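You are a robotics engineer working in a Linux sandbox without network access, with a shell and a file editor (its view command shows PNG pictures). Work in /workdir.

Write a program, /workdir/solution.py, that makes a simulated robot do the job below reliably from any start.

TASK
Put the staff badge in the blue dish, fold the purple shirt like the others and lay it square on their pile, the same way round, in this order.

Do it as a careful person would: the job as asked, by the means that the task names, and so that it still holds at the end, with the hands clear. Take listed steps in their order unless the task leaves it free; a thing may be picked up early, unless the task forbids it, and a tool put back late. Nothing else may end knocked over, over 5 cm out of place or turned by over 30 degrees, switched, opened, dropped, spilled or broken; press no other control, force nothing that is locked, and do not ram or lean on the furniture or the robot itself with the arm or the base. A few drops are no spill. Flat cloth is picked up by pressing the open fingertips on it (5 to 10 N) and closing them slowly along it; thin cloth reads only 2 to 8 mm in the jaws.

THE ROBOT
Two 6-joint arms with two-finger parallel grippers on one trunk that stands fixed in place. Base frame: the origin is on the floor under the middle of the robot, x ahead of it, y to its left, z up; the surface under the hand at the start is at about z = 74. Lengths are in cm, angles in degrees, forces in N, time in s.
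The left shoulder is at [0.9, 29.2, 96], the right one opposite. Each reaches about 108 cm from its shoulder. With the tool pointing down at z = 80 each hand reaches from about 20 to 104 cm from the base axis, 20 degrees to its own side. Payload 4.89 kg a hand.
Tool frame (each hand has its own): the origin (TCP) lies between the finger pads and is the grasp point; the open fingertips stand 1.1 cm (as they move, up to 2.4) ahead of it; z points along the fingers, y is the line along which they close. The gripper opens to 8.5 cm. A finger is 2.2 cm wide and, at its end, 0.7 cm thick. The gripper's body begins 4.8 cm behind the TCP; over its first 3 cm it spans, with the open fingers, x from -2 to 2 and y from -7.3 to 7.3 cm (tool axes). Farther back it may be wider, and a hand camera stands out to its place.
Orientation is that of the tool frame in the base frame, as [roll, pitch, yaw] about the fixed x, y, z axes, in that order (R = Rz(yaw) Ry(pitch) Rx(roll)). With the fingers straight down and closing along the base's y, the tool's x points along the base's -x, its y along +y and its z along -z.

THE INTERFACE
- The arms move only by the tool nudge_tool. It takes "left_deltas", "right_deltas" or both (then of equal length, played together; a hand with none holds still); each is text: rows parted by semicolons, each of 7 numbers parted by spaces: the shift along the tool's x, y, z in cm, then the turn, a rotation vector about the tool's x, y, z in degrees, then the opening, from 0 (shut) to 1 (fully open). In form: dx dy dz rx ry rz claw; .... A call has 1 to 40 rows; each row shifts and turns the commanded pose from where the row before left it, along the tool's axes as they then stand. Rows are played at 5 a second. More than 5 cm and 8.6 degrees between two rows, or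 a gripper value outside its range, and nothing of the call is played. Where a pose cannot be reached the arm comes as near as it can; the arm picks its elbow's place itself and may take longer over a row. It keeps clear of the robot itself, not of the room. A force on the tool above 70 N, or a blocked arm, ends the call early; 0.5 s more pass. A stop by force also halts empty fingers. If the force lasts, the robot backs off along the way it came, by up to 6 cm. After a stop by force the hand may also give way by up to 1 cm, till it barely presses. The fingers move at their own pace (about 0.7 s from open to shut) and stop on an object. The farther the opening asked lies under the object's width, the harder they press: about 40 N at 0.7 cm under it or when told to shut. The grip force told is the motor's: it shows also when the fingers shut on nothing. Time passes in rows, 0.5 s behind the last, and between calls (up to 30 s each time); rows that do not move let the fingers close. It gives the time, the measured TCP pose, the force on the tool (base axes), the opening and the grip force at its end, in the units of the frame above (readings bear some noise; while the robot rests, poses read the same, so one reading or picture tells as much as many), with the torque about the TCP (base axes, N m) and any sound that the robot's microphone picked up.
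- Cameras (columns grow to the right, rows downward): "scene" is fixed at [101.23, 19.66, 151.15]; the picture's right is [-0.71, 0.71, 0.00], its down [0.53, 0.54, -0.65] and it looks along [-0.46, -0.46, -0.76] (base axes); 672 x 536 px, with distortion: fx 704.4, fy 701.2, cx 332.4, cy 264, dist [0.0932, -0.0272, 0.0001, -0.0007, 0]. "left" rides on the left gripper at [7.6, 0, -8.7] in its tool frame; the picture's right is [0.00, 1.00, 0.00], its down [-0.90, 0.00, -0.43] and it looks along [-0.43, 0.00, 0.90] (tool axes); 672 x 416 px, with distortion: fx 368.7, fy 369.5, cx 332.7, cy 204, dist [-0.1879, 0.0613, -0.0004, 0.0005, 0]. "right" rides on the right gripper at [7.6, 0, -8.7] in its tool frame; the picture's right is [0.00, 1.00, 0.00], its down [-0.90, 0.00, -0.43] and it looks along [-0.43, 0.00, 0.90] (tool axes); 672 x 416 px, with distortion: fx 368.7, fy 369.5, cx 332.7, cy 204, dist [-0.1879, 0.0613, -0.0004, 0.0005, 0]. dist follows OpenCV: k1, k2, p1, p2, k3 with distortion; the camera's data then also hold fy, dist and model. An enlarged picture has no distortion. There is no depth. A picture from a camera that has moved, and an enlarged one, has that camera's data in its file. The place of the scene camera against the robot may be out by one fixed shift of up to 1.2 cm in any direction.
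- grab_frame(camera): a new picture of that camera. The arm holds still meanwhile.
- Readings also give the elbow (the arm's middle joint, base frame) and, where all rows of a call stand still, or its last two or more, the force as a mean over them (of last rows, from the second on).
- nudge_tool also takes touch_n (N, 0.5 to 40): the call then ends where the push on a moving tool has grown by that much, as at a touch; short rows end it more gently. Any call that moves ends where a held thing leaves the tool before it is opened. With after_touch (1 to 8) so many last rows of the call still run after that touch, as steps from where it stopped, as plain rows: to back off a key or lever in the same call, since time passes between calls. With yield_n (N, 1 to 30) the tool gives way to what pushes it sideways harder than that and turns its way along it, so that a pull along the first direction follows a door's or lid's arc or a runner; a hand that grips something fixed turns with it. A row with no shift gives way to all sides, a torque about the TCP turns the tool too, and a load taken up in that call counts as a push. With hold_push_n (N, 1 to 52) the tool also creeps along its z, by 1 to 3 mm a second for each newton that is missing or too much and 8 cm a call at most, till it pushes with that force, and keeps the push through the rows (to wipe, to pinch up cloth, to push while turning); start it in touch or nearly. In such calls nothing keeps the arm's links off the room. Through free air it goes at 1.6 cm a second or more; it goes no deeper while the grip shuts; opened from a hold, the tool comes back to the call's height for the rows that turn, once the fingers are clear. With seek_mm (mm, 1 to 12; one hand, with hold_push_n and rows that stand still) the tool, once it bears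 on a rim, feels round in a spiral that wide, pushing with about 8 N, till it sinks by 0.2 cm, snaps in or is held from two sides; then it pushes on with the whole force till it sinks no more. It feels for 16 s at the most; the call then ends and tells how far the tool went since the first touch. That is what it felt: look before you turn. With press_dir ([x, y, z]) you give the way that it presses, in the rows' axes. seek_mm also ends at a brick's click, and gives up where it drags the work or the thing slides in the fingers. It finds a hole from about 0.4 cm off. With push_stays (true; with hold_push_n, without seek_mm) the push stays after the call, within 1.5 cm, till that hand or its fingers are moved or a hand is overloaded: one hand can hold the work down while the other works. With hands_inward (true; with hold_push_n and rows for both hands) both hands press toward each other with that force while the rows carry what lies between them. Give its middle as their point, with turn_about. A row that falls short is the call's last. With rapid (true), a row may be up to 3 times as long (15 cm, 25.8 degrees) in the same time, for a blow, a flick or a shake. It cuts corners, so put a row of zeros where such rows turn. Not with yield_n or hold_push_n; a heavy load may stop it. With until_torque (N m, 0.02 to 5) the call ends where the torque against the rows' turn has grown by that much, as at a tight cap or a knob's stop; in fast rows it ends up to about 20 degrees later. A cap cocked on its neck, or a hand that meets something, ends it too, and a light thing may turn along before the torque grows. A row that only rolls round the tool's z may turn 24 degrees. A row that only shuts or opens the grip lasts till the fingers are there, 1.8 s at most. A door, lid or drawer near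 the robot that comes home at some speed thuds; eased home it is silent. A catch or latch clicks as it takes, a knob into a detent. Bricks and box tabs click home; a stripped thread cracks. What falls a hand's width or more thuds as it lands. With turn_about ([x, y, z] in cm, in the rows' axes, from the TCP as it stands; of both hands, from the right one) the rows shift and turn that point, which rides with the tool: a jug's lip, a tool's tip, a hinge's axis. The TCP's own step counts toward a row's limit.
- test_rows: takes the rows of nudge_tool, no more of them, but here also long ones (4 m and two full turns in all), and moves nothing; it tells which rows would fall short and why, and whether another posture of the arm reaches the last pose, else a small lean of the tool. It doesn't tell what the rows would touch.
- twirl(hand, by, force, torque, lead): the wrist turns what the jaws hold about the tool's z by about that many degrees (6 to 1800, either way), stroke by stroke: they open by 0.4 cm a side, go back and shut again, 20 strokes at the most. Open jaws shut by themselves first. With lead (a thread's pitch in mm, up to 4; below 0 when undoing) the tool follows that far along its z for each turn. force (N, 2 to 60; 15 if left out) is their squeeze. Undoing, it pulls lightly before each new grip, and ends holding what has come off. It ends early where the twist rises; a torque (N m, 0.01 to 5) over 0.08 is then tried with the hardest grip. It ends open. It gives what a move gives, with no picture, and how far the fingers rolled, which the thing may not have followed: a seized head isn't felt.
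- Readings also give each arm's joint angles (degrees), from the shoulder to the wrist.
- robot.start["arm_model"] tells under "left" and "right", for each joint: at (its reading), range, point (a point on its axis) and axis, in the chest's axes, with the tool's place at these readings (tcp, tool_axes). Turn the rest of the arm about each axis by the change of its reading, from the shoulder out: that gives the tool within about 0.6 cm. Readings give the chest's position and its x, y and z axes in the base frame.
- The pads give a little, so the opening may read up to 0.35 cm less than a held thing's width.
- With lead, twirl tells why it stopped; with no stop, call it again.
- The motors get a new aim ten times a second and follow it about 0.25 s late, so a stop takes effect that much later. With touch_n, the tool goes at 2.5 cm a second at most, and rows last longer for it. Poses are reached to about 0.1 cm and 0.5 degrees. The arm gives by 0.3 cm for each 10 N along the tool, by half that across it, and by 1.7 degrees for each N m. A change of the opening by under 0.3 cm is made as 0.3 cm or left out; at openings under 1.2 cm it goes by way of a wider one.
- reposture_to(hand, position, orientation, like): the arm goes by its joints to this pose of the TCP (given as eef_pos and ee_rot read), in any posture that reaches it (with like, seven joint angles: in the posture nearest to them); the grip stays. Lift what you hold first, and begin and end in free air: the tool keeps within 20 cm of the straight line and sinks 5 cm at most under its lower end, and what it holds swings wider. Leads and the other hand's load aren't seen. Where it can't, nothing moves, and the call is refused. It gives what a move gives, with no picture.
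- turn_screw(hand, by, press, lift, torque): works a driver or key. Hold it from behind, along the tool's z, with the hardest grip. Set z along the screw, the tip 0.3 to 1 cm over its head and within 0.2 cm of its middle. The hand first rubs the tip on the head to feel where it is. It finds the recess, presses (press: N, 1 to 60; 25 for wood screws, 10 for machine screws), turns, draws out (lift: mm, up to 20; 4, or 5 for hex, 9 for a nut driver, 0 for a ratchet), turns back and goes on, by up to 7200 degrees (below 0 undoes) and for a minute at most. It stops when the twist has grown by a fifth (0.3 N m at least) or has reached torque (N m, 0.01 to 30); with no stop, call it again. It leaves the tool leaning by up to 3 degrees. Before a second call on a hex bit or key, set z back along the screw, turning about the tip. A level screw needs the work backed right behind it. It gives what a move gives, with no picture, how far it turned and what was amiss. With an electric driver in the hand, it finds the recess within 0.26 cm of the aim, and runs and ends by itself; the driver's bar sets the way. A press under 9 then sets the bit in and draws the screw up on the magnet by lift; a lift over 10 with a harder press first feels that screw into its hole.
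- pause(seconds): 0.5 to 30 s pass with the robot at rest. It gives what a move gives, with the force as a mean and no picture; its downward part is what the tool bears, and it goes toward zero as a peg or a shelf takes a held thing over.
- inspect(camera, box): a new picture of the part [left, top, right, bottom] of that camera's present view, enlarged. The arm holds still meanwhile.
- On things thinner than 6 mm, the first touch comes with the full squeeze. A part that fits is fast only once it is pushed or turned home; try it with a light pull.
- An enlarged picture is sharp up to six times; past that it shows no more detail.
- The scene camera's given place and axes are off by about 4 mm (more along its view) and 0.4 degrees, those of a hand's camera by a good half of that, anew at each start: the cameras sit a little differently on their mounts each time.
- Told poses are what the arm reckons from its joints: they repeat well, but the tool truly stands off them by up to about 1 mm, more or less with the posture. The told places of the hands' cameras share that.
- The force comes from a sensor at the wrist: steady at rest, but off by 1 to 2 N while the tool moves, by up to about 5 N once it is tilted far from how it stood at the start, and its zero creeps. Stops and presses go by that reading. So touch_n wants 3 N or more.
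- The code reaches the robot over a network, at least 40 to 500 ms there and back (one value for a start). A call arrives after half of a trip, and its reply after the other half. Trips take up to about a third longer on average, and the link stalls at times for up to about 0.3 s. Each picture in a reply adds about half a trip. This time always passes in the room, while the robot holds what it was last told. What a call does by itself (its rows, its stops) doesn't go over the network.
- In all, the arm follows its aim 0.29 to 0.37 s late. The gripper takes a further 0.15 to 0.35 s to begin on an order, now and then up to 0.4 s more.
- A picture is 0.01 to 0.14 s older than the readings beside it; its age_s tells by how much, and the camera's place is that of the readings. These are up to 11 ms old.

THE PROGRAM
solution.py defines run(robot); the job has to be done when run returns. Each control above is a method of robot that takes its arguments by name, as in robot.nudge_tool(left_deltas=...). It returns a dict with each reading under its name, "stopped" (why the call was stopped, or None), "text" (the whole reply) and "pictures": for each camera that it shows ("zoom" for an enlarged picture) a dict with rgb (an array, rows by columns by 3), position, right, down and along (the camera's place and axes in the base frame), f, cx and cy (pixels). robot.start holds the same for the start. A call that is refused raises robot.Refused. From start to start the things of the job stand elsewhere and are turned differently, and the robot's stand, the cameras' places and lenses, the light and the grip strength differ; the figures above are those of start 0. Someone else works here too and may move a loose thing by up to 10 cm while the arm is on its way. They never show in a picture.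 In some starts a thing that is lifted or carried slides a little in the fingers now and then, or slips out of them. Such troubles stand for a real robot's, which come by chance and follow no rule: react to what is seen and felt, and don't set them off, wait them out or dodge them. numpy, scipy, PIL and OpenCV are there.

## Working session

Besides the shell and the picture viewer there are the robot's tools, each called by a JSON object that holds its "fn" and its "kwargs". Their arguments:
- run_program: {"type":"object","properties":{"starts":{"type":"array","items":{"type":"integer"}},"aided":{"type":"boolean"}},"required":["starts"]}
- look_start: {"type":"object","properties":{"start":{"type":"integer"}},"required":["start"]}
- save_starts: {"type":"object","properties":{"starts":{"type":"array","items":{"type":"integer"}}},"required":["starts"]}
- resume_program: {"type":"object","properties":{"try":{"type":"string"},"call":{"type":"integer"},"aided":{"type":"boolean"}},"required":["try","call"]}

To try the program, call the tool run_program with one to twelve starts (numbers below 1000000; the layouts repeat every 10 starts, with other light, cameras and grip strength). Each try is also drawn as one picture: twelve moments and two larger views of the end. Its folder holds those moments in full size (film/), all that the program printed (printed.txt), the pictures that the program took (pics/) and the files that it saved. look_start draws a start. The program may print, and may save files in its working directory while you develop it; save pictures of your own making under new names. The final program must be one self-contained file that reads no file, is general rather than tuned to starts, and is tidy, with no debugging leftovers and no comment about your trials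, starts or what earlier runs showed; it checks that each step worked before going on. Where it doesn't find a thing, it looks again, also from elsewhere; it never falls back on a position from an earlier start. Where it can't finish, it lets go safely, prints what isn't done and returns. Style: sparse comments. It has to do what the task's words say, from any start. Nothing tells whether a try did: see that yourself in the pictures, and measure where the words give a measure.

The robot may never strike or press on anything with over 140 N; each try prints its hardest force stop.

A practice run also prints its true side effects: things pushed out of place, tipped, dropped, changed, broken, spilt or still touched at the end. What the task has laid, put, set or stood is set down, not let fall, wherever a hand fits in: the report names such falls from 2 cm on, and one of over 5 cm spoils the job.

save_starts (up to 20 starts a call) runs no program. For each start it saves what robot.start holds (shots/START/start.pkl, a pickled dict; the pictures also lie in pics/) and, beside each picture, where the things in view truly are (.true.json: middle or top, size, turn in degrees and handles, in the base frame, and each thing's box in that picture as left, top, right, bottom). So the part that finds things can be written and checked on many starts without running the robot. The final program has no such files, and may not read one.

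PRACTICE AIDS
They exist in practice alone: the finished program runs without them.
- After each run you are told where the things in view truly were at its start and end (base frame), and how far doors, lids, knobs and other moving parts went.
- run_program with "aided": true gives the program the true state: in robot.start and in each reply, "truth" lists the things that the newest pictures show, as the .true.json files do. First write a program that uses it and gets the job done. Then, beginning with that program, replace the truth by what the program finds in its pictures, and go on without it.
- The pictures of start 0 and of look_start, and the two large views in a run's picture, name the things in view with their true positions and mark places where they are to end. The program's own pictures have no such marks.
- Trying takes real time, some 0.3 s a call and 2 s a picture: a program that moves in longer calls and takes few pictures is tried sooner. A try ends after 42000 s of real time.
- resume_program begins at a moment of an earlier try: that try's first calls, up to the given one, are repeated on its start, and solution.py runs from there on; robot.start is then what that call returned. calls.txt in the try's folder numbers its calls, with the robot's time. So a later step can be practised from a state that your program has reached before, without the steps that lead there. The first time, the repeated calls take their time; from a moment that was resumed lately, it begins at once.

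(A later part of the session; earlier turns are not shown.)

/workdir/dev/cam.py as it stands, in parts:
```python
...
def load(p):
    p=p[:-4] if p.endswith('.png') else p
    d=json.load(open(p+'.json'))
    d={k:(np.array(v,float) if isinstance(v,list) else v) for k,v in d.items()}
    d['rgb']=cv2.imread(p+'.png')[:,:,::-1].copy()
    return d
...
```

```bash
cd /workdir; cat dev/dbg.py dev/e4.py dev/mk.py dev/fake.py dev/chk4.py dev/cam.py
```

```text
T0 = time.time()
def rep(g, tag):
    r = g.last
    s = "%s real=%.0f t=%.1f" % (tag, time.time() - T0, r["t"])
    for h in HANDS:
        s += " | %s %s w=%.2f F=%s" % (h[0], np.round(g.pos[h], 1), g.width(h), r[h + "_wrist_force"])
    if r["stopped"]: s += " STOP " + str(r["stopped"])
    for l in r["text"].split("\n"):
        if l.split(":")[0] not in ("t", "chest position", "chest axes") and not l.startswith(("left_", "right_")) and "joints allow" not in l:
            s += " ## " + l[:200]
    print(s, flush=True)
def tru(g, reply=None):
    reply = reply or g.last
    for t in reply.get("truth", []):
        if t["name"] == "purple work shirt":
            print("   truth", {k: t[k] for k in t if k not in ("name", "box")}, flush=True)
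            return t
import os
WALL = -58.5
KEYS = __KEYS__

def check(g, legs, tag, **kw):
    for h, poses in g.plan(legs, **kw).items():
        ps = [posture(h, p, r) for p, r, c in poses]
        sp = min(k["spare"] for k in ps)
        wy = min(min(k["wrist"][1], k["elbow"][1]) for k in ps) - WALL
        q = np.array([k["q"] for k in ps])
        if sp < 0.5 or wy < 7.5 or q[:, 4].min() < 20 or q[:, 4].max() > 160 or abs(q[:, 5]).max() > 172 or q[:, 2].max() > 158 or q[:, 3].max() > 265:
            print("   WARN", tag, h, "spare %.1f wall %.1f" % (sp, wy), q.min(0).round(), q.max(0).round())

def mv(g, tag, *legs, **kw):
    check(g, legs, tag, **{k: v for k, v in kw.items() if k in ("step", "spin")})
    r = g.go(*legs, **kw); rep(g, tag)
    return r

def find(g, name):
    return [t for t in g.seen if t["name"] == name][0]

def hang_pose(h, dh=0):
    s = SIDE[h]
    return vec(64, s * 10 + 3, 170), facing(-s * (20 + dh), 90)

def view_pose(h, z=124):
    s = SIDE[h]
    tg = vec(66, -s * 10 + 3, z); eye = vec(35, s * 23 + 3, z)
    return aim(eye, tg, np.cross(unit(tg - eye), (0, 0, 1)) * s)

def badge(g):
    h = "right"
    mv(g, "survey", {h: aim(vec(58, -24, 122), vec(80, -24, 74), (1, 0, 0)), "left": (vec(52, 32, 112),)})
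    g.seen = g.robot.grab_frame(camera=h)["truth"] + g.robot.start["truth"]
    b, d = find(g, "staff badge"), find(g, "blue dish")
    r = facing(b["yaw"], 20)
    p = vec(*b["centre"][:2], 74.55) - r[:, 2] * (ext(3.4) - 0.3) + UP * 0.1
    mv(g, "b above", {h: (p + UP * 16, r, 0.7), "left": (vec(52, 32, 112),)}, {h: (p + UP * 3,)})
    mv(g, "b down", {h: (p,)}, step=1.5)
    mv(g, "b shut", {h: (None, None, 0.3)})
    c = vec(*d["centre"][:2], 0)
    for lean in range(20, 50, 2):
        r = facing(d["yaw"], lean)
        q = c - 1.5 * unit(r[:, 2] * vec(1, 1, 0)) + UP * (74.95 + 2.8 * math.sin(math.radians(lean - 20))) - r[:, 2] * (ext(3.4) - 0.3) + UP * 0.3
        if min(posture(h, q + UP * k, r)["wrist"][1] for k in (0, 14)) > WALL + 8:
            break
    print("lean", lean)
    mv(g, "b carry", {h: (g.pos[h] + UP * 17,)}, {h: (vec(72, -25, 92), r)}, {h: (q + UP * 14,)}, {h: (q + UP * 2,)})
    mv(g, "b set", {h: (q - UP * 0.5,)}, step=0.5, touch_n=4)
    mv(g, "b open", {h: (None, None, 0.53)})
    mv(g, "b up", {h: (g.pos[h] + UP * 4,), "step": 2}, {h: (g.pos[h] + vec(0, 5, 17),)})
    g.look(h)

def shut(g, hands, mode, rise=0.15):
    if mode == 0:
        mv(g, "shut", {h: (g.pos[h] + UP * rise, None, 0.0) for h in hands})
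    else:
        n = 4
        legs = [{h: (g.pos[h] + g.rot[h][:, 0] * (0.3 * (i % 2)) + UP * rise, None, g.claw[h] * (1 - i / n)) for h in hands} for i in range(1, n + 1)]
        mv(g, "shut", *legs, {"n": 4})

def air(g, h, p):
    r = facing(-SIDE[h] * 35, 60)
    p = vec(*p) + vec(0, 0, 2.0)
    mv(g, "pre", {h: (p - r[:, 2] * 9, r, 1.0)})
    t = tru(g, g.robot.grab_frame(camera=h))
    p = vec(*t["own_corners"][3]) + vec(0, 0, 1.5)
    mv(g, "in", {h: (p,)}, step=3)
    mv(g, "shut", {h: (g.pos[h] + r[:, 2] * 0.4, None, 0.0)}, {"n": 4})

def both(x, yc, z, half, rl=None, rr=None, **kw):
    return {"left": (vec(x, yc + half, z), rl), "right": (vec(x, yc - half, z), rr), **kw}

def top_view(g, h, tag, also=None):
    s = SIDE[h]
    leg = {h: aim(vec(62, -3 + s * 14, 128), vec(84, -3 + s * 4, 74), (1, 0, 0))}
    mv(g, tag, {**leg, **(also or {})})
    return tru(g, g.robot.grab_frame(camera=h))

def run(robot):
    g = Rig(robot)
    k = KEYS.get(round(float(robot.start["pictures"]["scene"]["position"][0]), 2), 0)
    print("variant", k, os.getcwd())
    if k == 0:
        for d in (0.05, 0.1, 0.2, 0.3, 0.5):
            for c in (0.0, 1.0):
                t = g.last["t"]
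                g.go({"left": (g.pos["left"] + UP * d * 4, None, c), "n": 4})
                print("close test", d, c, round(g.last["t"] - t, 2), g.width("left"))
    badge(g)
    h = "right"
    mv(g, "above", {h: (vec(77, -9.5, 90), down(0), 4.5 / 8.5), "left": view_pose("left")}, {h: (vec(77, -9.5, 80),)})
    if k == 0:
        from_ = g.look("left")
        robot.inspect(camera="left", box=[0, 100, 300, 286]); robot.inspect(camera="left", box=[372, 100, 672, 286])
    mv(g, "press", {h: (vec(77, -9.5, 76.5),), "step": 1.8})
    shut(g, [h], k % 2)
    mv(g, "hang", {h: (g.pos[h] + vec(-5, 0, 35), facing(20, 30))}, {h: hang_pose(h, (0, 30, -15)[k % 3])})
    t = tru(g, robot.grab_frame(camera="left"))
    if g.width(h) < 0.05:
        return
    air(g, "left", t["own_corners"][3])
    yc, H = -4.0, 34.3
    rl, rr = facing(-5, 55), facing(-5, 55)
    mv(g, "spread", both(80, yc, 134, H, rl, rr))
    tru(g, robot.grab_frame(camera="scene")); g.look("left"); g.look("right")
    if k >= 8:
        hem_way(g, k, yc, H)
        return
    lo_l, lo_r = facing(0, 15), down(0, 20, -60)
    # hem first
    mv(g, "far", both(101, yc, 124, H), both(101, yc, 116, H, step=3))
    tru(g, robot.grab_frame(camera="scene"))
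    a = k // 2
    if a == 0:
        mv(g, "lay", both(92, yc, 104, H), both(62, yc, 82, H, lo_l, lo_r), both(58, yc, 80, H), both(68, yc, 80, H, step=2.5))
    elif a == 1:
        mv(g, "lay", both(92, yc, 104, H), both(62, yc, 88, H, lo_l, lo_r), both(69, yc, 80, H, step=2.5))
    elif a == 2:
        mv(g, "lay", both(92, yc, 104, H), both(66, yc, 86, H, down(0, 20, 180), down(0, 25, -120)), both(70, yc, 80, H - 2.5, step=2.5))
    else:
        mv(g, "lay", both(90, yc, 104, H), both(54, yc, 84, H, lo_l, lo_r), both(54, yc, 78, H), both(69, yc, 80, H, step=2.5))
    tru(g, robot.grab_frame(camera="scene")); g.look("left"); g.look("right")
    x = g.pos["left"][0]
    for h in ("right", "left"):
        s = SIDE[h]
        r = down(0, 15, -s * 60)
        mv(g, "sleeve", {h: (vec(x, yc + s * 25, 88),)}, {h: (vec(x, yc + s * 9, 87), r)}, {h: (vec(x, yc - s * 4.5, 78.5),), "step": 3})
        mv(g, "open", {h: (None, None, 0.4)})
        if h == "right":
            t = top_view(g, h, "look") if False else None
            mv(g, "away", {h: (g.pos[h] + vec(0, 0, 8),)}, {h: aim(vec(58, -24, 118), vec(80, -8, 74), (1, 0, 0))})
            tru(g, robot.grab_frame(camera=h))
        else:
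            mv(g, "away", {h: (g.pos[h] + vec(0, 0, 8),)}, {h: aim(vec(58, 16, 118), vec(80, 0, 74), (1, 0, 0))})
            g.look("right")
            t = tru(g, robot.grab_frame(camera=h))
    nx, ny = t["neck"][:2]
    U = (11.0, 9.0)[k % 2]
    px = max(nx + 3.5, 61.7)
    rl, rr = down(-90, 20, -90), down(90, 20, 90)
    w = 4.5
    def tip(y, r): return vec(px, y, 74.55) - r[:, 2] * ext(w)
    pl, pr = tip(ny + U, rl), tip(ny - U, rr)
    mv(g, "over", {"left": (pl + UP * 12, rl, w / 8.5), "right": (pr + UP * 12, rr, w / 8.5)}, {"left": (pl + UP * 3,), "right": (pr + UP * 3,)})
    g.look("left"); g.look("right")
    mv(g, "press", {"left": (pl,), "right": (pr,), "step": 1.5})
    shut(g, HANDS, k % 2)
    U += 0.8
    mv(g, "lift", both(px + 8, ny, 105, U), both(75, ny, 140, U, down(-90, 45, -30), down(90, 45, 30)))
    tru(g, robot.grab_frame(camera="scene")); g.look("left"); g.look("right")
    Y = 28.9
    mv(g, "carry", both(80, Y, 139, U, down(-90, 65, -15), down(70, 70, 35)), both(83, Y, 134, U, step=2))
    tru(g, robot.grab_frame(camera="scene"))
    mv(g, "lay", both(78, Y, 130, U), both(59, Y, 110, U, down(-90, 40, -15), down(90, 45, 35)), both(61, Y, 106, U), step=3)
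    tru(g, robot.grab_frame(camera="scene"))
    mv(g, "lay", both(70, Y, 102, U), both(91, Y, 82, U, down(-90, 25, -15), down(90, 45, 35)), both(92, Y, 81, U), step=3)
    mv(g, "open", {h: (None, None, 0.3) for h in HANDS})
    mv(g, "away", {"left": (g.pos["left"] + vec(4, 0, 8),), "right": (g.pos["right"] + vec(0, -1, 8),)},
       {"left": aim(vec(66, 29, 122), vec(80, 29, 74), (1, 0, 0)), "right": aim(vec(50, -8, 108), vec(80, 29, 76), (0, 0, 1))})
    tru(g, robot.grab_frame(camera="left")); g.look("right")

def hem_way(g, k, yc, H):
    # hem laid on the table, the rest heaped behind it
    mv(g, "near", both(68, yc - 3, 125, H, None, facing(-15, 55)), both(70, yc - 3, 119, H, step=3))
    mv(g, "lay", both(78, yc - 3, 113, H), both(98, yc - 3, 95, H - 4, facing(-10, 35), facing(-10, 30)), both(99, yc - 3, 81, 20))
    mv(g, "open", {h: (None, None, 0.6) for h in HANDS})
    mv(g, "away", {h: (g.pos[h] + vec(-3, 0, 12),) for h in HANDS},
       {"left": aim(vec(58, 12, 118), vec(80, -4, 74), (1, 0, 0)), "right": aim(vec(58, -26, 118), vec(80, -12, 74), (1, 0, 0))})
    g.look("right")
    t = tru(g, g.robot.grab_frame(camera="left"))
    c = sorted(t["own_corners"][:2], key=lambda p: -p[1])
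    w = 4.0
    yaw = 45 if k % 2 else 0
    rl, rr = down(yaw), down(-yaw)
    pl = vec(c[0][0] + 2, c[0][1] - 1.8, 74.1 + ext(w)); pr = vec(c[1][0] + 2, c[1][1] + 1.8, 74.1 + ext(w))
    mv(g, "over", {"left": (pl + UP * 12, rl, w / 8.5), "right": (pr + UP * 12, rr, w / 8.5)}, {"left": (pl + UP * 3,), "right": (pr + UP * 3,)})
    g.look("left"); g.look("right")
    mv(g, "press", {"left": (pl,), "right": (pr,), "step": 1.5})
    shut(g, HANDS, k // 2 % 2)
    U = 20.3
    yc = -8
    rl, rr = down(yaw, 40, -15), down(-yaw, 40, 10)
    mv(g, "lift", both(76, yc, 105, U), both(70, yc, 143, U, rl, rr), {"n": 3})
    tru(g, g.robot.grab_frame(camera="scene")); g.look("left"); g.look("right")
    if k < 10:
        mv(g, "lay", both(50, yc, 140, U), both(50, yc, 124, U), both(62, yc, 122, U))
    else:
        mv(g, "lay", both(62, yc, 136, U), both(65, yc, 131, U, step=2.5))
    tru(g, g.robot.grab_frame(camera="scene"))
    mv(g, "lay", *([both(76, yc, 124, U)] if k < 10 else [both(72, yc, 126, U)]), both(100, yc, 102, U), both(98, yc, 96, U))
    tru(g, g.robot.grab_frame(camera="scene"))
    V = U if k % 2 == 0 else 7.5
    mv(g, "lay", both(90, yc, 93, (U + V) / 2, down(yaw, 20, -40), down(-yaw, 20, 40)), both(76, yc, 79, V), step=3)
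    mv(g, "open", {h: (None, None, 0.35) for h in HANDS})
    mv(g, "away", {h: (g.pos[h] + vec(0, SIDE[h] * 2, 12),) for h in HANDS},
       {"left": aim(vec(58, 12, 118), vec(80, -4, 74), (1, 0, 0)), "right": aim(vec(58, -26, 118), vec(80, -12, 74), (1, 0, 0))})
    g.look("right")
    t = tru(g, g.robot.grab_frame(camera="left"))
import sys,pickle
starts=[int(a) for a in sys.argv[2:]]
keys={round(float(pickle.load(open(f'/workdir/shots/{n}/start.pkl','rb'))['pictures']['scene']['position'][0]),2):i for i,n in enumerate(starts)}
assert len(keys)==len(starts)
s=''.join(open('/workdir/dev/'+f).read() for f in sys.argv[1].split(','))
open('/workdir/solution.py','w').write(s.replace('__KEYS__',repr(keys)))
"""Kinematic stand-in for the robot: checks rows and estimates time."""
import sys, pickle, json, runpy, numpy as np
from scipy.spatial.transform import Rotation
class Fake:
    class Refused(Exception): pass
    def __init__(s, n, truth=None):
        s.start = pickle.load(open(f"/workdir/shots/{n}/start.pkl", "rb"))
        th = []
        for c in ("scene", "left", "right"): th += json.load(open(f"/workdir/shots/{n}/pics/000_{c}.true.json"))["things"]
        s.start["truth"] = th
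        s.st = dict(s.start); s.t = 0; s.truth = truth
    def nudge_tool(s, **kw):
        st = dict(s.st); n = 0
        for h in ("left", "right"):
            if h + "_deltas" in kw:
                p = np.array(st[h + "_eef_pos"]); r = Rotation.from_euler("xyz", st[h + "_ee_rot"], degrees=True).as_matrix()
                rows = kw[h + "_deltas"].split(";"); n = len(rows); assert n <= 40
                k = 3 if kw.get("rapid") else 1
                for row in rows:
                    v = np.array(row.split(), float)
                    assert np.linalg.norm(v[:3]) <= 5 * k and (np.linalg.norm(v[3:6]) <= 8.6 * k) and 0 <= v[6] <= 1, row
                    p = p + r @ v[:3]; r = r @ Rotation.from_rotvec(v[3:6], degrees=True).as_matrix()
                st[h + "_eef_pos"] = list(p); st[h + "_ee_rot"] = list(Rotation.from_matrix(r).as_euler("xyz", degrees=True)); st[h + "_grip_width"] = max(0.3, v[6] * 8.5)
        s.t += n * 0.2 + 0.9; st["t"] = s.t; s.st = st
        return st
    def grab_frame(s, camera):
        st = dict(s.st)
        if s.truth: st["truth"] = s.truth(s) + s.start["truth"] + [{"name":"blue dish","centre":[75,-51.5,75],"yaw":-85}]
        return st
    def inspect(s, **k): return s.st
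    def pause(s, seconds): return s.st
import sys, runpy, numpy as np, io, contextlib
sys.path.insert(0,'/workdir/dev')
from fake import Fake
m=runpy.run_path('/workdir/solution.py')
def truth(s):
    return [{"name":"purple work shirt","own_corners":[[62,14,74.5],[62,-28,74.5],[70,0,100],[62,8,106]],"neck":[60,-4,75]}]
for n in (0,1,5,10,11,15,20,21,25,30,31,35):
    b=io.StringIO(); f=Fake(n,truth)
    with contextlib.redirect_stdout(b): m['run'](f)
    print(n, round(f.t), [l for l in b.getvalue().split('\n') if 'WARN' in l])
import json, cv2, numpy as np
def load(p):
    p=p[:-4] if p.endswith('.png') else p
    d=json.load(open(p+'.json'))
    d={k:(np.array(v,float) if isinstance(v,list) else v) for k,v in d.items()}
    d['rgb']=cv2.imread(p+'.png')[:,:,::-1].copy()
    return d
def project(pic,P):
    d=np.asarray(P,float)-pic['position']
    z=d@pic['along']; zz=np.maximum(z,1e-3)
    x=d@pic['right']/zz; y=d@pic['down']/zz
    r2=x*x+y*y
    ok=(z>0.5)&(r2<1.9)
    if 'dist' in pic:
        k1,k2,p1,p2,k3=pic['dist']
        f=1+k1*r2+k2*r2*r2+k3*r2**3
        x,y=x*f+2*p1*x*y+p2*(r2+2*x*x), y*f+p1*(r2+2*y*y)+2*p2*x*y
    u=pic['f']*x+pic['cx']; v=pic.get('fy',pic['f'])*y+pic['cy']
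    return np.stack([np.where(ok,u,-1e3),np.where(ok,v,-1e3)],-1)
def ortho(pic,z=74.0,x0=45,x1=145,y0=-80,y1=80,s=6,grid=True):
    xs=x1-(np.arange(int((x1-x0)*s))+.5)/s; ys=y1-(np.arange(int((y1-y0)*s))+.5)/s
    P=np.stack(np.broadcast_arrays(xs[:,None],ys[None,:],z),-1)
    uv=project(pic,P).astype(np.float32)
    im=cv2.remap(pic['rgb'],uv[...,0],uv[...,1],cv2.INTER_LINEAR)
    if grid:
        for x in range(int(np.ceil(x0/10))*10,int(x1)+1,10):
            r=int((x1-x)*s); im[r:r+1,::3]=(255,255,255); cv2.putText(im,str(x),(2,r-2),0,.4,(255,255,0),1)
        for y in range(int(np.ceil(y0/10))*10,int(y1)+1,10):
            c=int((y1-y)*s); im[::3,c:c+1]=(255,255,255); cv2.putText(im,str(y),(c+2,12),0,.4,(255,255,0),1)
    return im
```

```bash
cd /workdir; cat runs/007_start30/printed.txt | cut -c1-260; ls runs/007_start30 runs/007_start30/pics; cat dev/mont.py dev/up.py
```

```text
variant 9 /workdir/runs/007_start30
   WARN survey right spare 15.9 wall 7.5 [-14.  -3.  73.  88.  90. -14.] [ 4. 16. 99. 97. 90.  4.]
survey real=12 t=3.2 | l [ 52.   31.9 112. ] w=8.51 F=[0.0, -0.3, -0.6] | r [ 65.5 -24.1 113.2] w=8.51 F=[-0.2, 0.1, 0.0]
b above real=26 t=7.3 | l [ 52.  32. 112.] w=8.51 F=[-0.2, -0.3, -0.3] | r [69.2 -2.7 79.5] w=6.01 F=[0.4, 0.4, -0.3]
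b down real=32 t=8.6 | l [ 52.  32. 112.] w=8.51 F=[0.0, -0.2, -0.4] | r [69.4 -2.7 76.6] w=6.01 F=[0.3, 0.4, -0.6]
b shut real=41 t=10.9 | l [ 52.  32. 112.] w=8.51 F=[0.0, -0.4, -0.2] | r [69.3 -2.7 76.6] w=3.40 F=[-0.4, 0.8, 2.3]
lean 20
b carry real=63 t=15.8 | l [ 52.   32.1 112. ] w=8.51 F=[-0.2, 0.1, -0.3] | r [ 76.4 -45.   79.1] w=3.40 F=[0.1, -0.9, 2.4]
b set real=70 t=17.0 | l [ 52.  32. 112.] w=8.51 F=[-0.2, -0.2, -0.2] | r [ 76.4 -45.   79.1] w=3.40 F=[0.6, -0.8, 0.5] STOP stopped in row 2 (right hand): the force on the tool changed by as much as was asked; the commanded pose now lies on the row's line, as
b open real=76 t=18.5 | l [ 52.  32. 112.] w=8.51 F=[-0.3, -0.1, -0.2] | r [ 76.4 -45.   79.1] w=4.49 F=[0.7, -0.8, 0.1]
b up real=83 t=20.7 | l [ 52.   32.1 112. ] w=8.51 F=[0.0, -0.1, 0.1] | r [ 76.4 -40.   96.1] w=4.49 F=[0.4, -0.9, -0.4]
above real=126 t=26.0 | l [ 40.3  15.8 123.9] w=8.51 F=[4.6, 2.9, -0.9] | r [77.1 -9.5 80.1] w=4.49 F=[0.2, 0.0, 0.5]
press real=222 t=27.3 | l [ 40.3  15.8 123.9] w=8.51 F=[4.8, 2.6, -0.8] | r [77.  -9.5 76.6] w=4.49 F=[-0.2, 0.3, 2.7]
shut real=549 t=30.5 | l [ 40.3  15.8 123.9] w=8.51 F=[4.8, 2.3, -0.9] | r [77.  -9.5 76.8] w=0.40 F=[0.7, -0.7, 3.7]
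hang real=854 t=35.8 | l [ 40.3  15.8 123.9] w=8.51 F=[4.7, 2.7, -0.8] | r [ 63.8  -7.4 169.8] w=0.40 F=[-1.8, 3.2, -4.1]
   truth {'centre': [67.6, -6.4, 134.1], 'corners': [[66.2, 1.7, 120.8], [57.3, -6.4, 147.3], [70.2, -15.9, 116.4], [74.9, -2.9, 109.5]], 'top_z': 172.7, 'own_corners': [[58.7, -8.9, 99.4], [70.8, -3.6, 120.4], [66.2, -6.3, 167.8], [73.1, -2.1, 107.6]], 'lies_
pre real=1018 t=39.4 | l [ 66.7   2.2 114.2] w=8.51 F=[2.6, 1.2, 0.6] | r [ 63.8  -7.4 169.8] w=0.40 F=[-1.6, 3.1, -3.8]
   truth {'centre': [68.5, -6.7, 134.2], 'corners': [[65.9, 0.8, 121.8], [57.2, -5.9, 147.3], [71.9, -16.0, 116.5], [76.7, -4.0, 106.3]], 'top_z': 172.7, 'own_corners': [[61.1, -10.4, 99.2], [71.8, -3.7, 120.5], [66.2, -6.3, 167.8], [74.4, -2.4, 107.7]], 'lies
in real=1126 t=41.5 | l [ 74.4  -2.4 109.2] w=8.51 F=[2.4, 1.2, 0.6] | r [ 63.8  -7.4 169.8] w=0.40 F=[-1.7, 2.9, -3.3]
shut real=1222 t=43.4 | l [ 74.7  -2.6 109.1] w=0.23 F=[2.8, 1.2, 0.4] | r [ 63.7  -7.4 169.8] w=0.40 F=[-1.8, 2.9, -3.5]
spread real=1396 t=46.9 | l [ 80.   30.2 134. ] w=0.23 F=[2.3, -3.1, -1.9] | r [ 80.3 -38.1 134.1] w=0.43 F=[-1.2, 7.2, -2.4]
   truth {'centre': [82.7, -5.5, 118.4], 'corners': [[84.8, 30.8, 131.1], [79.4, 30.3, 135.6], [80.6, -38.2, 132.4], [83.0, -39.9, 132.0]], 'top_z': 137.2, 'own_corners': [[83.7, 15.4, 84.3], [85.4, -28.6, 85.3], [81.4, -38.0, 130.9], [81.6, 30.1, 132.6]], 'li
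near real=1628 t=50.2 | l [ 70.   27.3 119.1] w=0.23 F=[2.0, -3.1, -1.6] | r [ 70.  -41.3 119. ] w=0.40 F=[-0.3, 6.5, -2.7]
lay real=1981 t=53.9 | l [98.9 12.9 81.1] w=0.23 F=[1.1, 1.0, -0.4] | r [ 99.2 -27.1  81.2] w=0.40 F=[-0.1, 1.3, -1.3]
open real=2193 t=55.8 | l [98.9 12.9 81. ] w=5.12 F=[0.9, 1.0, -0.3] | r [ 99.2 -27.1  81.1] w=5.15 F=[-0.2, 1.5, -1.5]
away real=2315 t=58.9 | l [ 65.6   9.  109.9] w=5.12 F=[0.8, -0.5, 0.7] | r [ 65.6 -23.4 109.7] w=5.15 F=[-0.7, 0.1, 0.0]
   truth {'centre': [93.9, -8.3, 75.3], 'corners': [[101.5, 18.8, 74.2], [69.3, 12.8, 74.2], [66.5, -31.8, 74.2], [107.9, -30.6, 76.5]], 'top_z': 80.7, 'own_corners': [[70.6, 13.0, 74.2], [67.6, -31.0, 74.2], [98.8, -26.1, 76.6], [98.3, 11.0, 78.1]], 'lies_ope
over real=2353 t=62.5 | l [72.5 11.2 79.2] w=4.16 F=[0.2, -0.2, 0.0] | r [ 69.7 -29.1  79.4] w=4.03 F=[0.3, -0.3, 0.2]
press real=2482 t=65.3 | l [72.6 11.1 76.6] w=3.93 F=[-1.3, 0.8, 5.1] | r [ 69.6 -29.2  76.6] w=4.09 F=[-1.1, -0.1, 5.6]
shut real=2624 t=67.6 | l [72.7 11.2 76.7] w=0.26 F=[-0.6, 0.5, 5.7] | r [ 69.6 -29.2  76.7] w=0.49 F=[1.7, 0.9, 5.9]
lift real=2860 t=72.3 | l [ 69.9  12.2 142.8] w=0.23 F=[1.5, 0.9, -1.0] | r [ 70.2 -28.2 142.7] w=0.49 F=[-0.6, 2.4, -2.4]
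   truth {'centre': [73.6, -7.4, 112.8], 'corners': [[77.2, 18.1, 93.4], [70.6, 19.4, 95.4], [73.3, -33.5, 93.2], [78.2, -33.9, 92.6]], 'top_z': 142.8, 'own_corners': [[69.9, 12.7, 132.7], [72.1, -28.0, 139.3], [77.2, -33.5, 91.8], [70.8, 15.6, 95.7]], 'lies_o
lay real=3029 t=77.5 | l [ 62.   12.2 122. ] w=0.23 F=[1.5, 0.3, -1.1] | r [ 62.  -28.4 122. ] w=0.49 F=[-0.9, 2.3, -2.7]
   truth {'centre': [61.8, -7.4, 92.2], 'corners': [[59.8, 19.4, 74.4], [54.4, 19.2, 76.2], [56.3, -34.2, 71.7], [66.2, -31.7, 120.3]], 'top_z': 122.1, 'own_corners': [[61.9, 12.7, 112.0], [63.8, -28.1, 118.6], [59.0, -32.1, 71.2], [56.2, 15.8, 75.8]], 'lies_o
lay real=3171 t=82.5 | l [98.  12.3 95.9] w=0.23 F=[1.6, 0.6, -0.4] | r [ 98.1 -28.3  96.1] w=0.49 F=[-0.9, 2.6, -1.4]
   truth {'centre': [84.3, -8.1, 78.8], 'corners': [[100.7, 13.8, 92.1], [62.4, 12.7, 74.6], [66.8, -35.0, 74.4], [102.4, -31.7, 94.7]], 'top_z': 96.2, 'own_corners': [[97.7, 12.7, 85.9], [99.8, -28.1, 92.6], [69.2, -30.5, 74.8], [69.7, 10.1, 74.8]], 'lies_ope
lay real=3282 t=86.0 | l [76.1 -0.5 79. ] w=0.23 F=[1.4, 0.6, 0.5] | r [ 76.  -15.6  79. ] w=0.49 F=[0.1, 1.1, -0.3]
open real=3336 t=87.5 | l [76.  -0.5 79. ] w=2.90 F=[1.1, 0.5, 0.5] | r [ 76.  -15.6  79. ] w=2.97 F=[-0.1, 1.2, -0.6]
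away real=3386 t=90.3 | l [ 65.5   9.  109.8] w=2.90 F=[1.0, -0.1, 0.5] | r [ 65.5 -23.2 109.7] w=2.97 F=[-0.1, 0.4, -0.1]
   truth {'centre': [80.2, -8.0, 75.1], 'corners': [[91.8, 13.3, 76.1], [62.4, 12.7, 74.6], [66.8, -35.0, 74.4], [91.8, -31.1, 76.0]], 'top_z': 79.3, 'own_corners': [[81.2, 2.9, 75.2], [76.4, -15.7, 75.0], [69.2, -30.5, 74.8], [69.7, 10.1, 74.8]], 'lies_open':
runs/007_start30:
calls.txt
film
film.png
pics
printed.txt
solution.py

runs/007_start30/pics:
000_left.json
000_left.png
000_right.json
000_right.png
000_scene.json
000_scene.png
002_right.json
002_right.png
012_right.json
012_right.png
020_left.json
020_left.png
022_left.json
022_left.png
028_scene.json
028_scene.png
029_left.json
029_left.png
030_right.json
030_right.png
037_right.json
037_right.png
038_left.json
038_left.png
040_left.json
040_left.png
041_right.json
041_right.png
047_scene.json
047_scene.png
048_left.json
048_left.png
049_right.json
049_right.png
051_scene.json
051_scene.png
053_scene.json
053_scene.png
058_right.json
058_right.png
059_left.json
059_left.png
import sys, cv2, numpy as np, os
def mont(files, out, cols=2, w=672):
    ims=[]
    for f in files:
        im=cv2.imread(f) if isinstance(f,str) else f
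        im=cv2.resize(im,(w,int(im.shape[0]*w/im.shape[1])),interpolation=cv2.INTER_AREA)
        if isinstance(f,str): cv2.putText(im,os.path.basename(f)[:-4],(4,16),0,0.55,(0,255,255),2)
        ims.append(im)
    rows=[]
    for i in range(0,len(ims),cols):
        r=ims[i:i+cols]; h=max(x.shape[0] for x in r)
        r=[np.pad(x,((0,h-x.shape[0]),(0,0),(0,0))) for x in r]
        r+= [np.zeros_like(r[0])]*(cols-len(r))
        rows.append(np.hstack(r))
    cv2.imwrite(out,np.vstack(rows))
if __name__=="__main__":
    mont(sys.argv[4:],sys.argv[1],int(sys.argv[2]),int(sys.argv[3]))
import sys,glob,cv2,numpy as np
from cam import load
from mont import mont
def upright(p):
    d=load(p); im=d['rgb'][:,:,::-1].copy()
    zr,zd=d['right'][2],d['down'][2]
    if abs(d['along'][2])>0.8 or 'scene' in p: k=0
    elif abs(zr)>abs(zd): k=1 if zr>0 else 3
    else: k=2 if zd>0 else 0
    im=np.ascontiguousarray(np.rot90(im,k))
    cv2.putText(im,p.split('/')[-3][4:]+'/'+p.split('/')[-1][:-4],(4,16),0,0.55,(0,255,255),2)
    return im
if __name__=="__main__":
    mont([upright(p) for p in sys.argv[4:]],sys.argv[1],int(sys.argv[2]),int(sys.argv[3]))
```

View /workdir/start0/pics/000_scene.png

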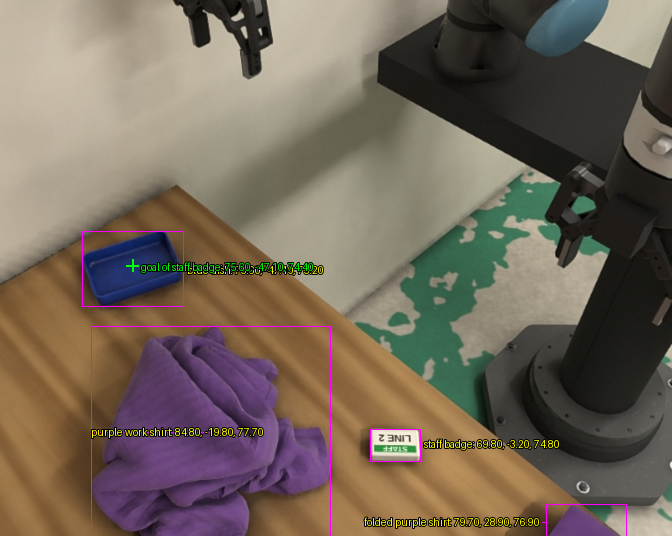

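```bash
cd /workdir/dev; P=../runs/007_start30/pics; python3 mont.py ../tmp/a.png 3 600 $P/002_right.png $P/028_scene.png $P/037_right.png $P/038_left.png $P/047_scene.png $P/051_scene.png $P/053_scene.png $P/058_right.png $P/059_left.png
```

```text
(no output)
```

View /workdir/tmp/a.png

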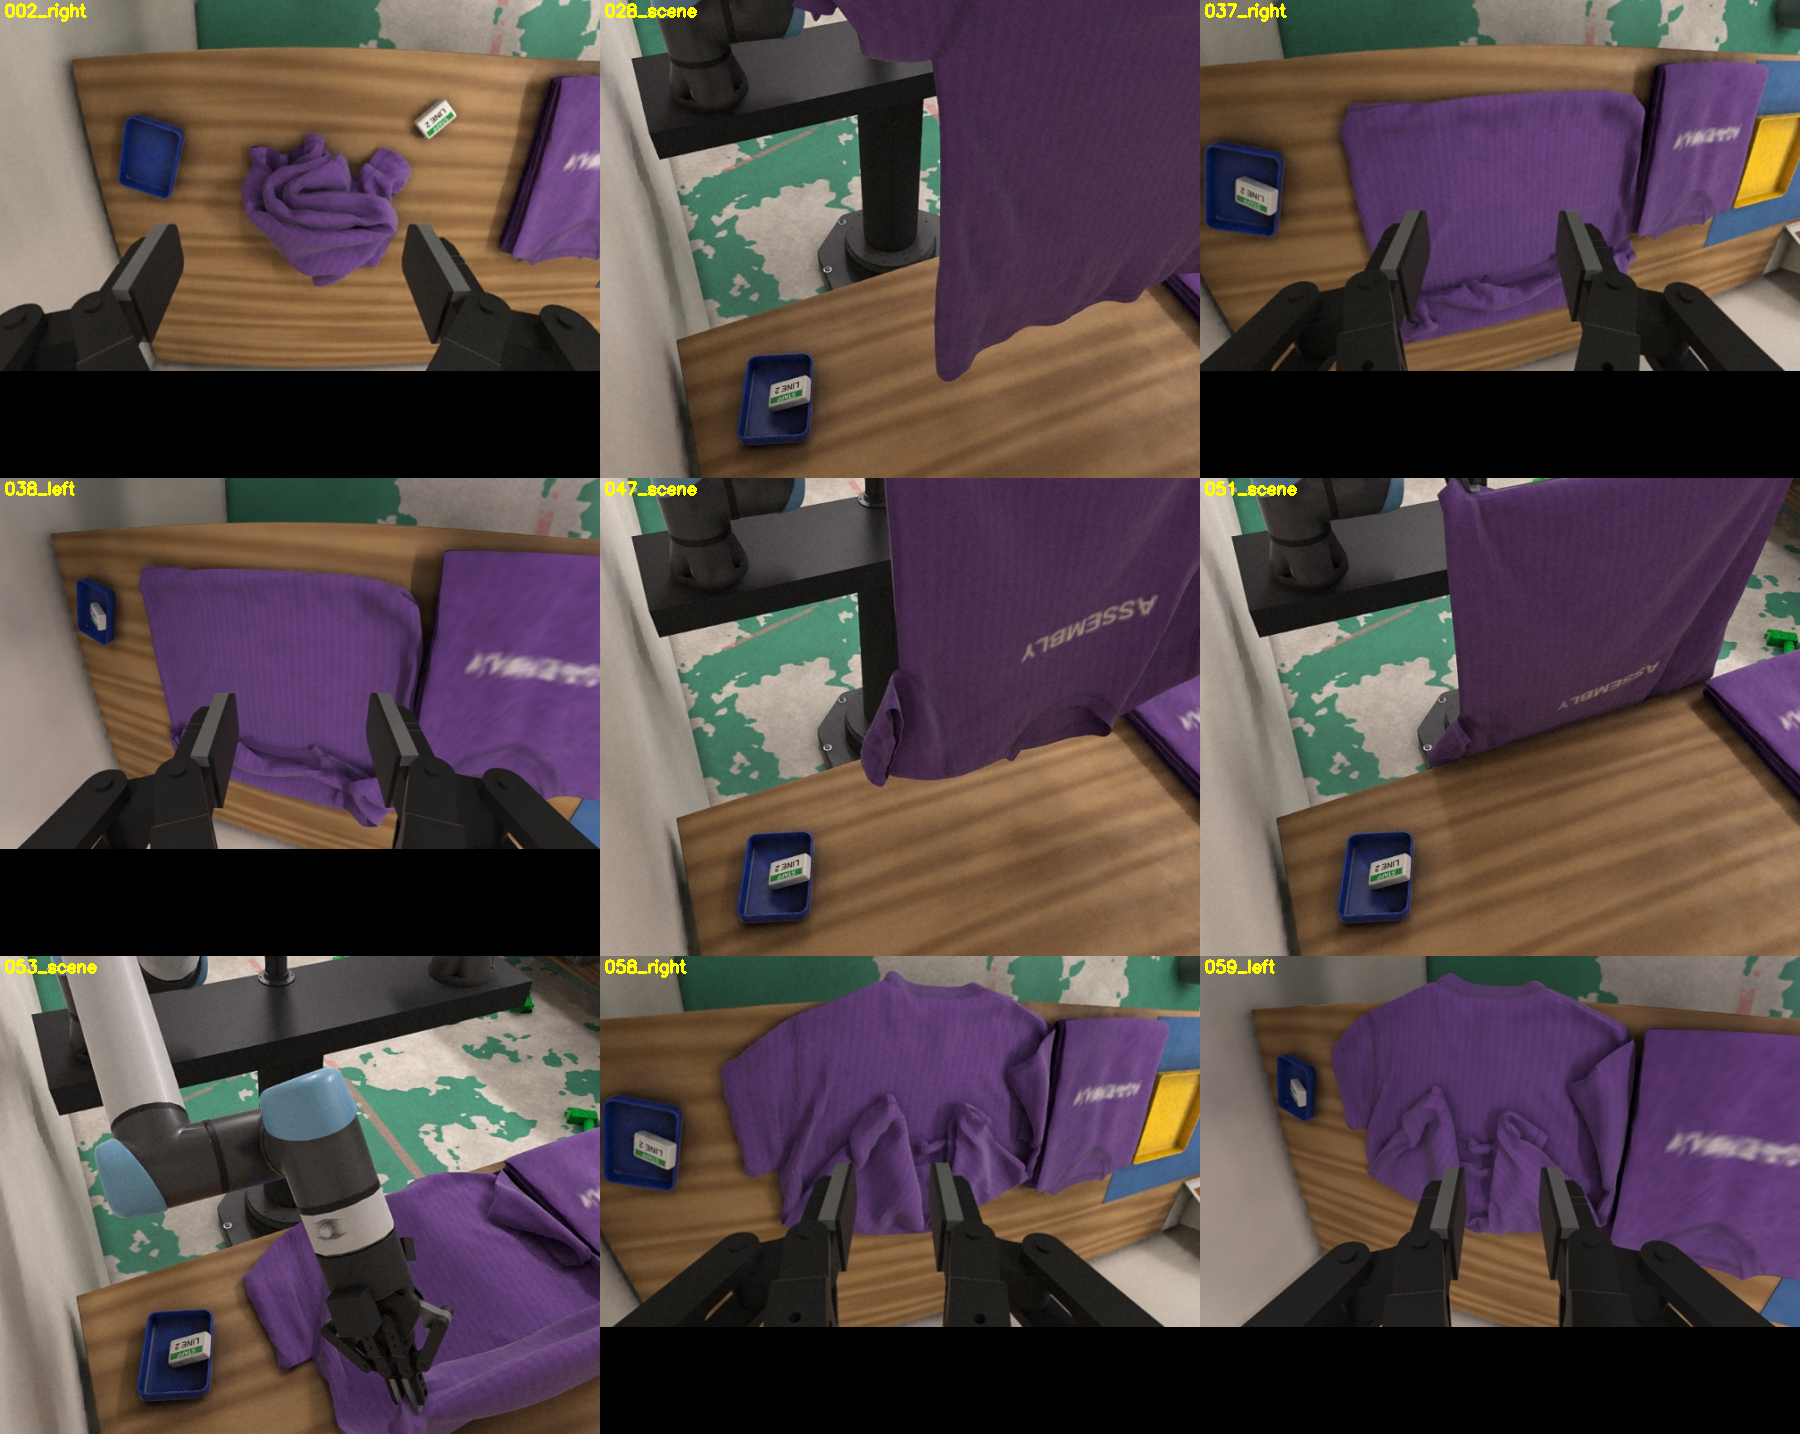

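View /workdir/runs/007_start30/film.png

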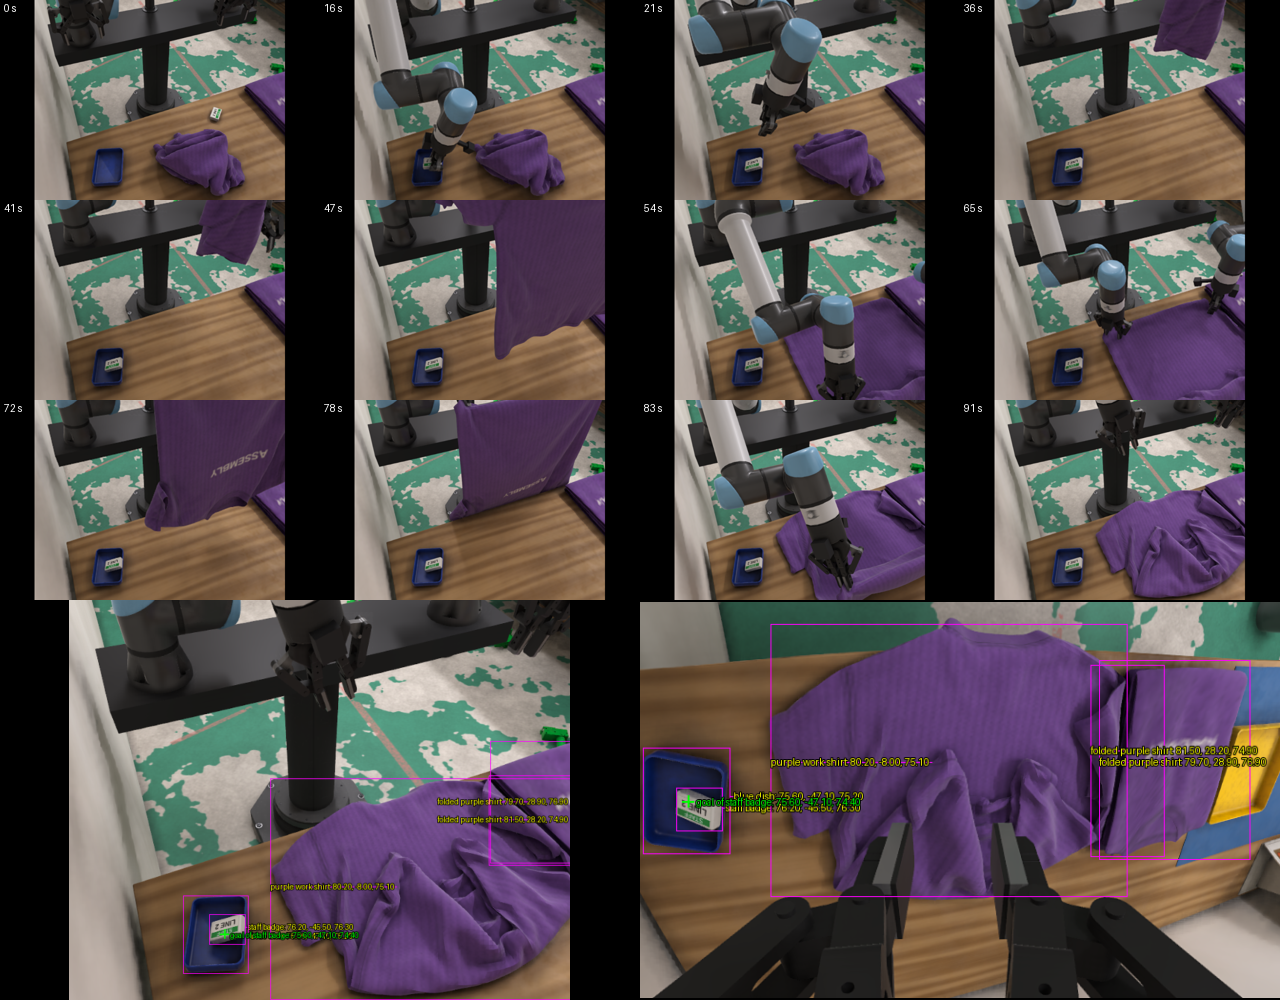

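```bash
cd /workdir/dev; for s in 1 5 10 15 21 25 30; do ls ../runs/007_start$s/pics | grep -E "left.png" | tr '\n' ' '; echo; done; python3 up.py ../tmp/a.png 6 300 $(for s in 1 5 10 15 21 25; do ls ../runs/007_start$s/pics/*left.png | sed -n 2p; done) $(for s in 1 5 10 15 21 25; do ls ../runs/007_start$s/pics/*left.png | sed -n 3p; done); cat ../shots/3/pics/000_left.true.json | head -c 3000
```

```text
000_left.png 019_left.png 021_left.png 027_left.png 033_left.png 045_left.png 048_left.png 055_left.png 065_left.png 
000_left.png 019_left.png 021_left.png 028_left.png 034_left.png 046_left.png 049_left.png 057_left.png 067_left.png 
000_left.png 019_left.png 021_left.png 028_left.png 034_left.png 047_left.png 050_left.png 057_left.png 067_left.png 
000_left.png 020_left.png 022_left.png 029_left.png 035_left.png 048_left.png 050_left.png 058_left.png 068_left.png 
000_left.png 019_left.png 021_left.png 027_left.png 034_left.png 047_left.png 049_left.png 057_left.png 067_left.png 
000_left.png 019_left.png 021_left.png 028_left.png 036_left.png 039_left.png 047_left.png 058_left.png 
000_left.png 020_left.png 022_left.png 029_left.png 038_left.png 040_left.png 048_left.png 059_left.png 
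{"time_s": 0.0, "things": [{"name": "staff badge", "centre": [76.8, -11.8, 74.8], "size": [5.6, 3.4, 1.6], "yaw": -6.0, "tilt": 0, "foot_top_z": [74.0, 75.6], "box": [251, 278, 275, 312]}, {"name": "dish", "top": [90.5, -54.2, 74.4], "size": [8.4, 11.4], "yaw": -88.0}, {"name": "purple work shirt", "centre": [89.8, -34.8, 77.7], "corners": [[82.2, -21.4, 74.2], [79.3, -46.2, 75.1], [98.4, -39.3, 79.8], [101.6, -25.0, 74.1]], "top_z": 84.8, "own_corners": [[80.0, -38.8, 74.2], [89.3, -31.5, 74.3], [80.7, -23.5, 74.1], [85.0, -40.5, 74.1]], "lies_open": 0.14, "neck": [100.5, -24.6, 74.2], "box": [64, 290, 224, 404]}]}
```

View /workdir/tmp/a.png

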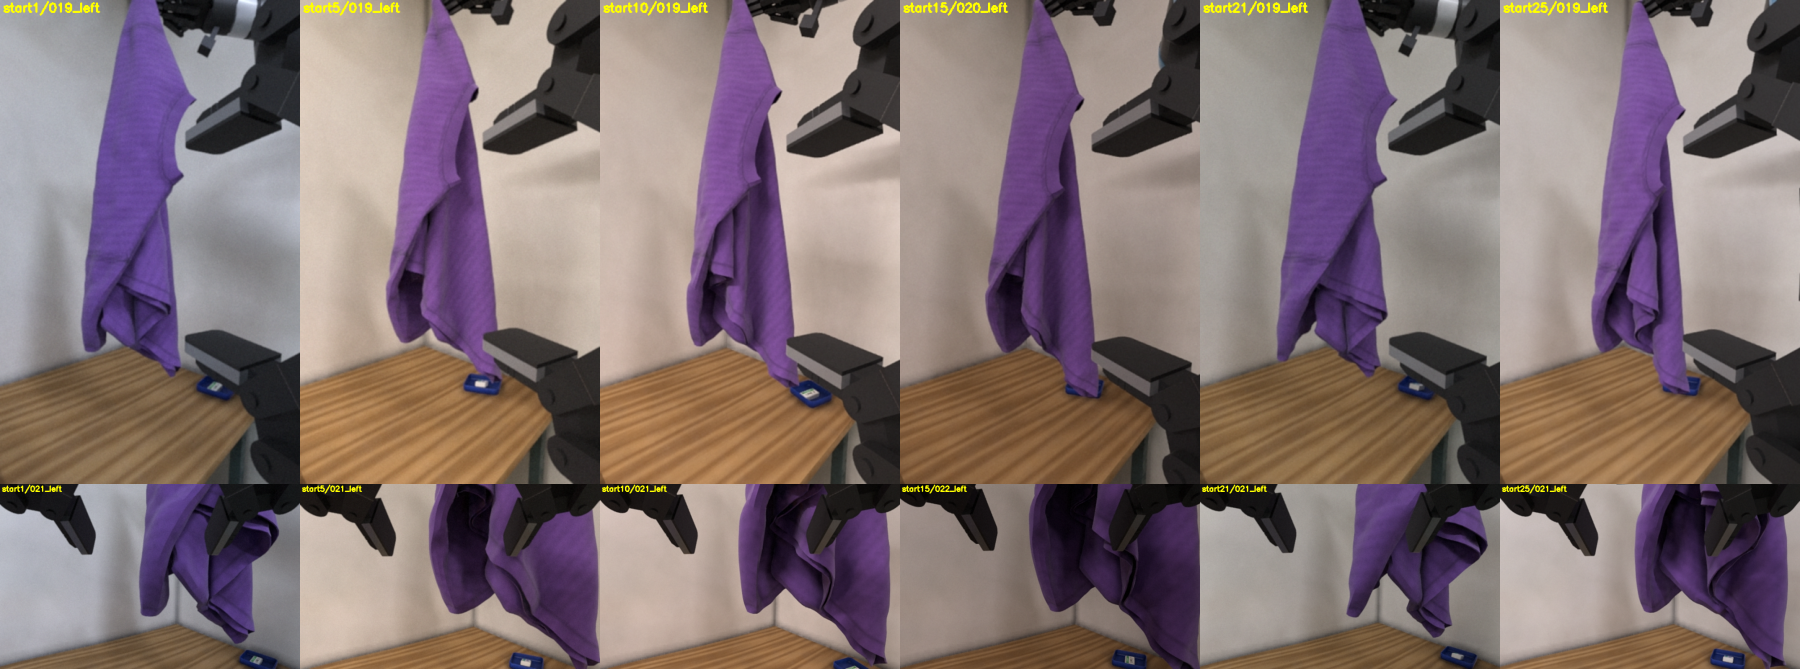

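```bash
cd /workdir; python3 - <<'E'
import json,pickle
for n in range(10):
    d={}
    for c in ('scene','left','right'):
        for t in json.load(open(f'shots/{n}/pics/000_{c}.true.json'))['things']:
            d.setdefault(t['name'],t)
    s=pickle.load(open(f'shots/{n}/start.pkl','rb'))
    print(n,'L',s['left_eef_pos'],'R',s['right_eef_pos'],'cam',[round(v) for v in s['pictures']['scene']['position']])
    print('   ',[(k,t.get('centre',t.get('top')),t.get('yaw')) for k,t in d.items()])
E
cd dev; python3 mont.py ../tmp/a.png 5 380 $(for n in 0 1 2 3 4 5 6 7 8 9; do echo ../shots/$n/pics/000_scene.png; done)
```

```text
0 L [55.48, 7.88, 101.71] R [58.58, -42.24, 104.29] cam [101, 20, 151]
    [('staff badge', [69.8, -3.2, 74.8], -46.0), ('dish', [75.6, -47.1, 74.4], -110.0), ('purple work shirt', [84.8, -19.8, 77.7], None), ('blue dish', [75.6, -47.1, 75.2], -110.0), ('folded purple shirt', [79.7, 28.9, 76.9], -89.0)]
1 L [55.83, 4.61, 101.93] R [50.61, -36.12, 104.63] cam [113, -39, 160]
    [('staff badge', [70.0, 4.0, 74.8], -5.0), ('dish', [75.1, -51.5, 74.4], -85.0), ('purple work shirt', [84.8, -19.8, 77.7], None), ('blue dish', [75.1, -51.5, 75.2], -85.0), ('folded purple shirt', [79.7, 28.9, 76.9], -89.0)]
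2 L [55.01, 10.84, 104.22] R [61.71, -46.36, 108.02] cam [118, -47, 154]
    [('staff badge', [76.8, -7.5, 74.8], -28.0), ('dish', [82.4, -46.5, 74.4], -69.0), ('purple work shirt', [89.8, -24.8, 77.7], None), ('blue dish', [82.4, -46.5, 75.2], -69.0), ('folded purple shirt', [84.7, 23.9, 76.9], -89.0)]
3 L [47.42, -0.61, 110.2] R [54.18, -59.54, 105.66] cam [82, 22, 160]
    [('staff badge', [76.8, -11.8, 74.8], -6.0), ('dish', [90.5, -54.2, 74.4], -88.0), ('purple work shirt', [89.8, -34.8, 77.7], None)]
4 L [55.98, -2.64, 107.46] R [55.44, -45.06, 108.38] cam [104, 27, 187]
    [('staff badge', [66.2, -13.0, 74.8], -9.0), ('dish', [85.0, -55.2, 74.4], -58.0), ('purple work shirt', [84.8, -29.8, 77.7], None), ('folded purple shirt', [79.7, 18.9, 76.9], -89.0)]
5 L [54.99, 10.96, 101.36] R [55.2, -42.78, 102.67] cam [115, 64, 159]
    [('staff badge', [69.8, -4.0, 74.8], -6.0), ('dish', [84.7, -45.4, 74.4], -66.0), ('purple work shirt', [84.8, -19.8, 77.7], None), ('folded purple shirt', [79.7, 28.9, 76.9], -89.0), ('blue dish', [84.7, -45.4, 75.2], -66.0)]
6 L [55.89, 4.54, 104.64] R [51.49, -42.46, 111.41] cam [117, -28, 161]
    [('staff badge', [75.8, -9.6, 74.8], -33.0), ('dish', [77.6, -58.3, 74.4], -86.0), ('purple work shirt', [84.8, -29.8, 77.7], None), ('folded purple shirt', [79.7, 18.9, 76.9], -89.0)]
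7 L [56.04, 0.81, 103.95] R [52.66, -50.42, 107.04] cam [92, 43, 133]
    [('staff badge', [72.7, -4.9, 74.8], -2.0), ('dish', [90.7, -51.1, 74.4], -86.0), ('purple work shirt', [89.8, -24.8, 77.7], None)]
8 L [55.99, -1.58, 104.92] R [43.06, -51.98, 109.78] cam [110, 5, 150]
    [('staff badge', [68.3, -11.7, 74.8], -20.0), ('dish', [80.0, -58.9, 74.4], -119.0), ('purple work shirt', [84.8, -29.8, 77.7], None), ('folded purple shirt', [79.7, 18.9, 76.9], -89.0)]
9 L [55.78, 5.23, 102.8] R [43.06, -44.28, 109.14] cam [88, 40, 139]
    [('staff badge', [71.5, -3.0, 74.8], 7.0), ('dish', [85.1, -52.9, 74.4], -81.0), ('purple work shirt', [84.8, -29.8, 77.7], None), ('folded purple shirt', [79.7, 18.9, 76.9], -89.0)]
```

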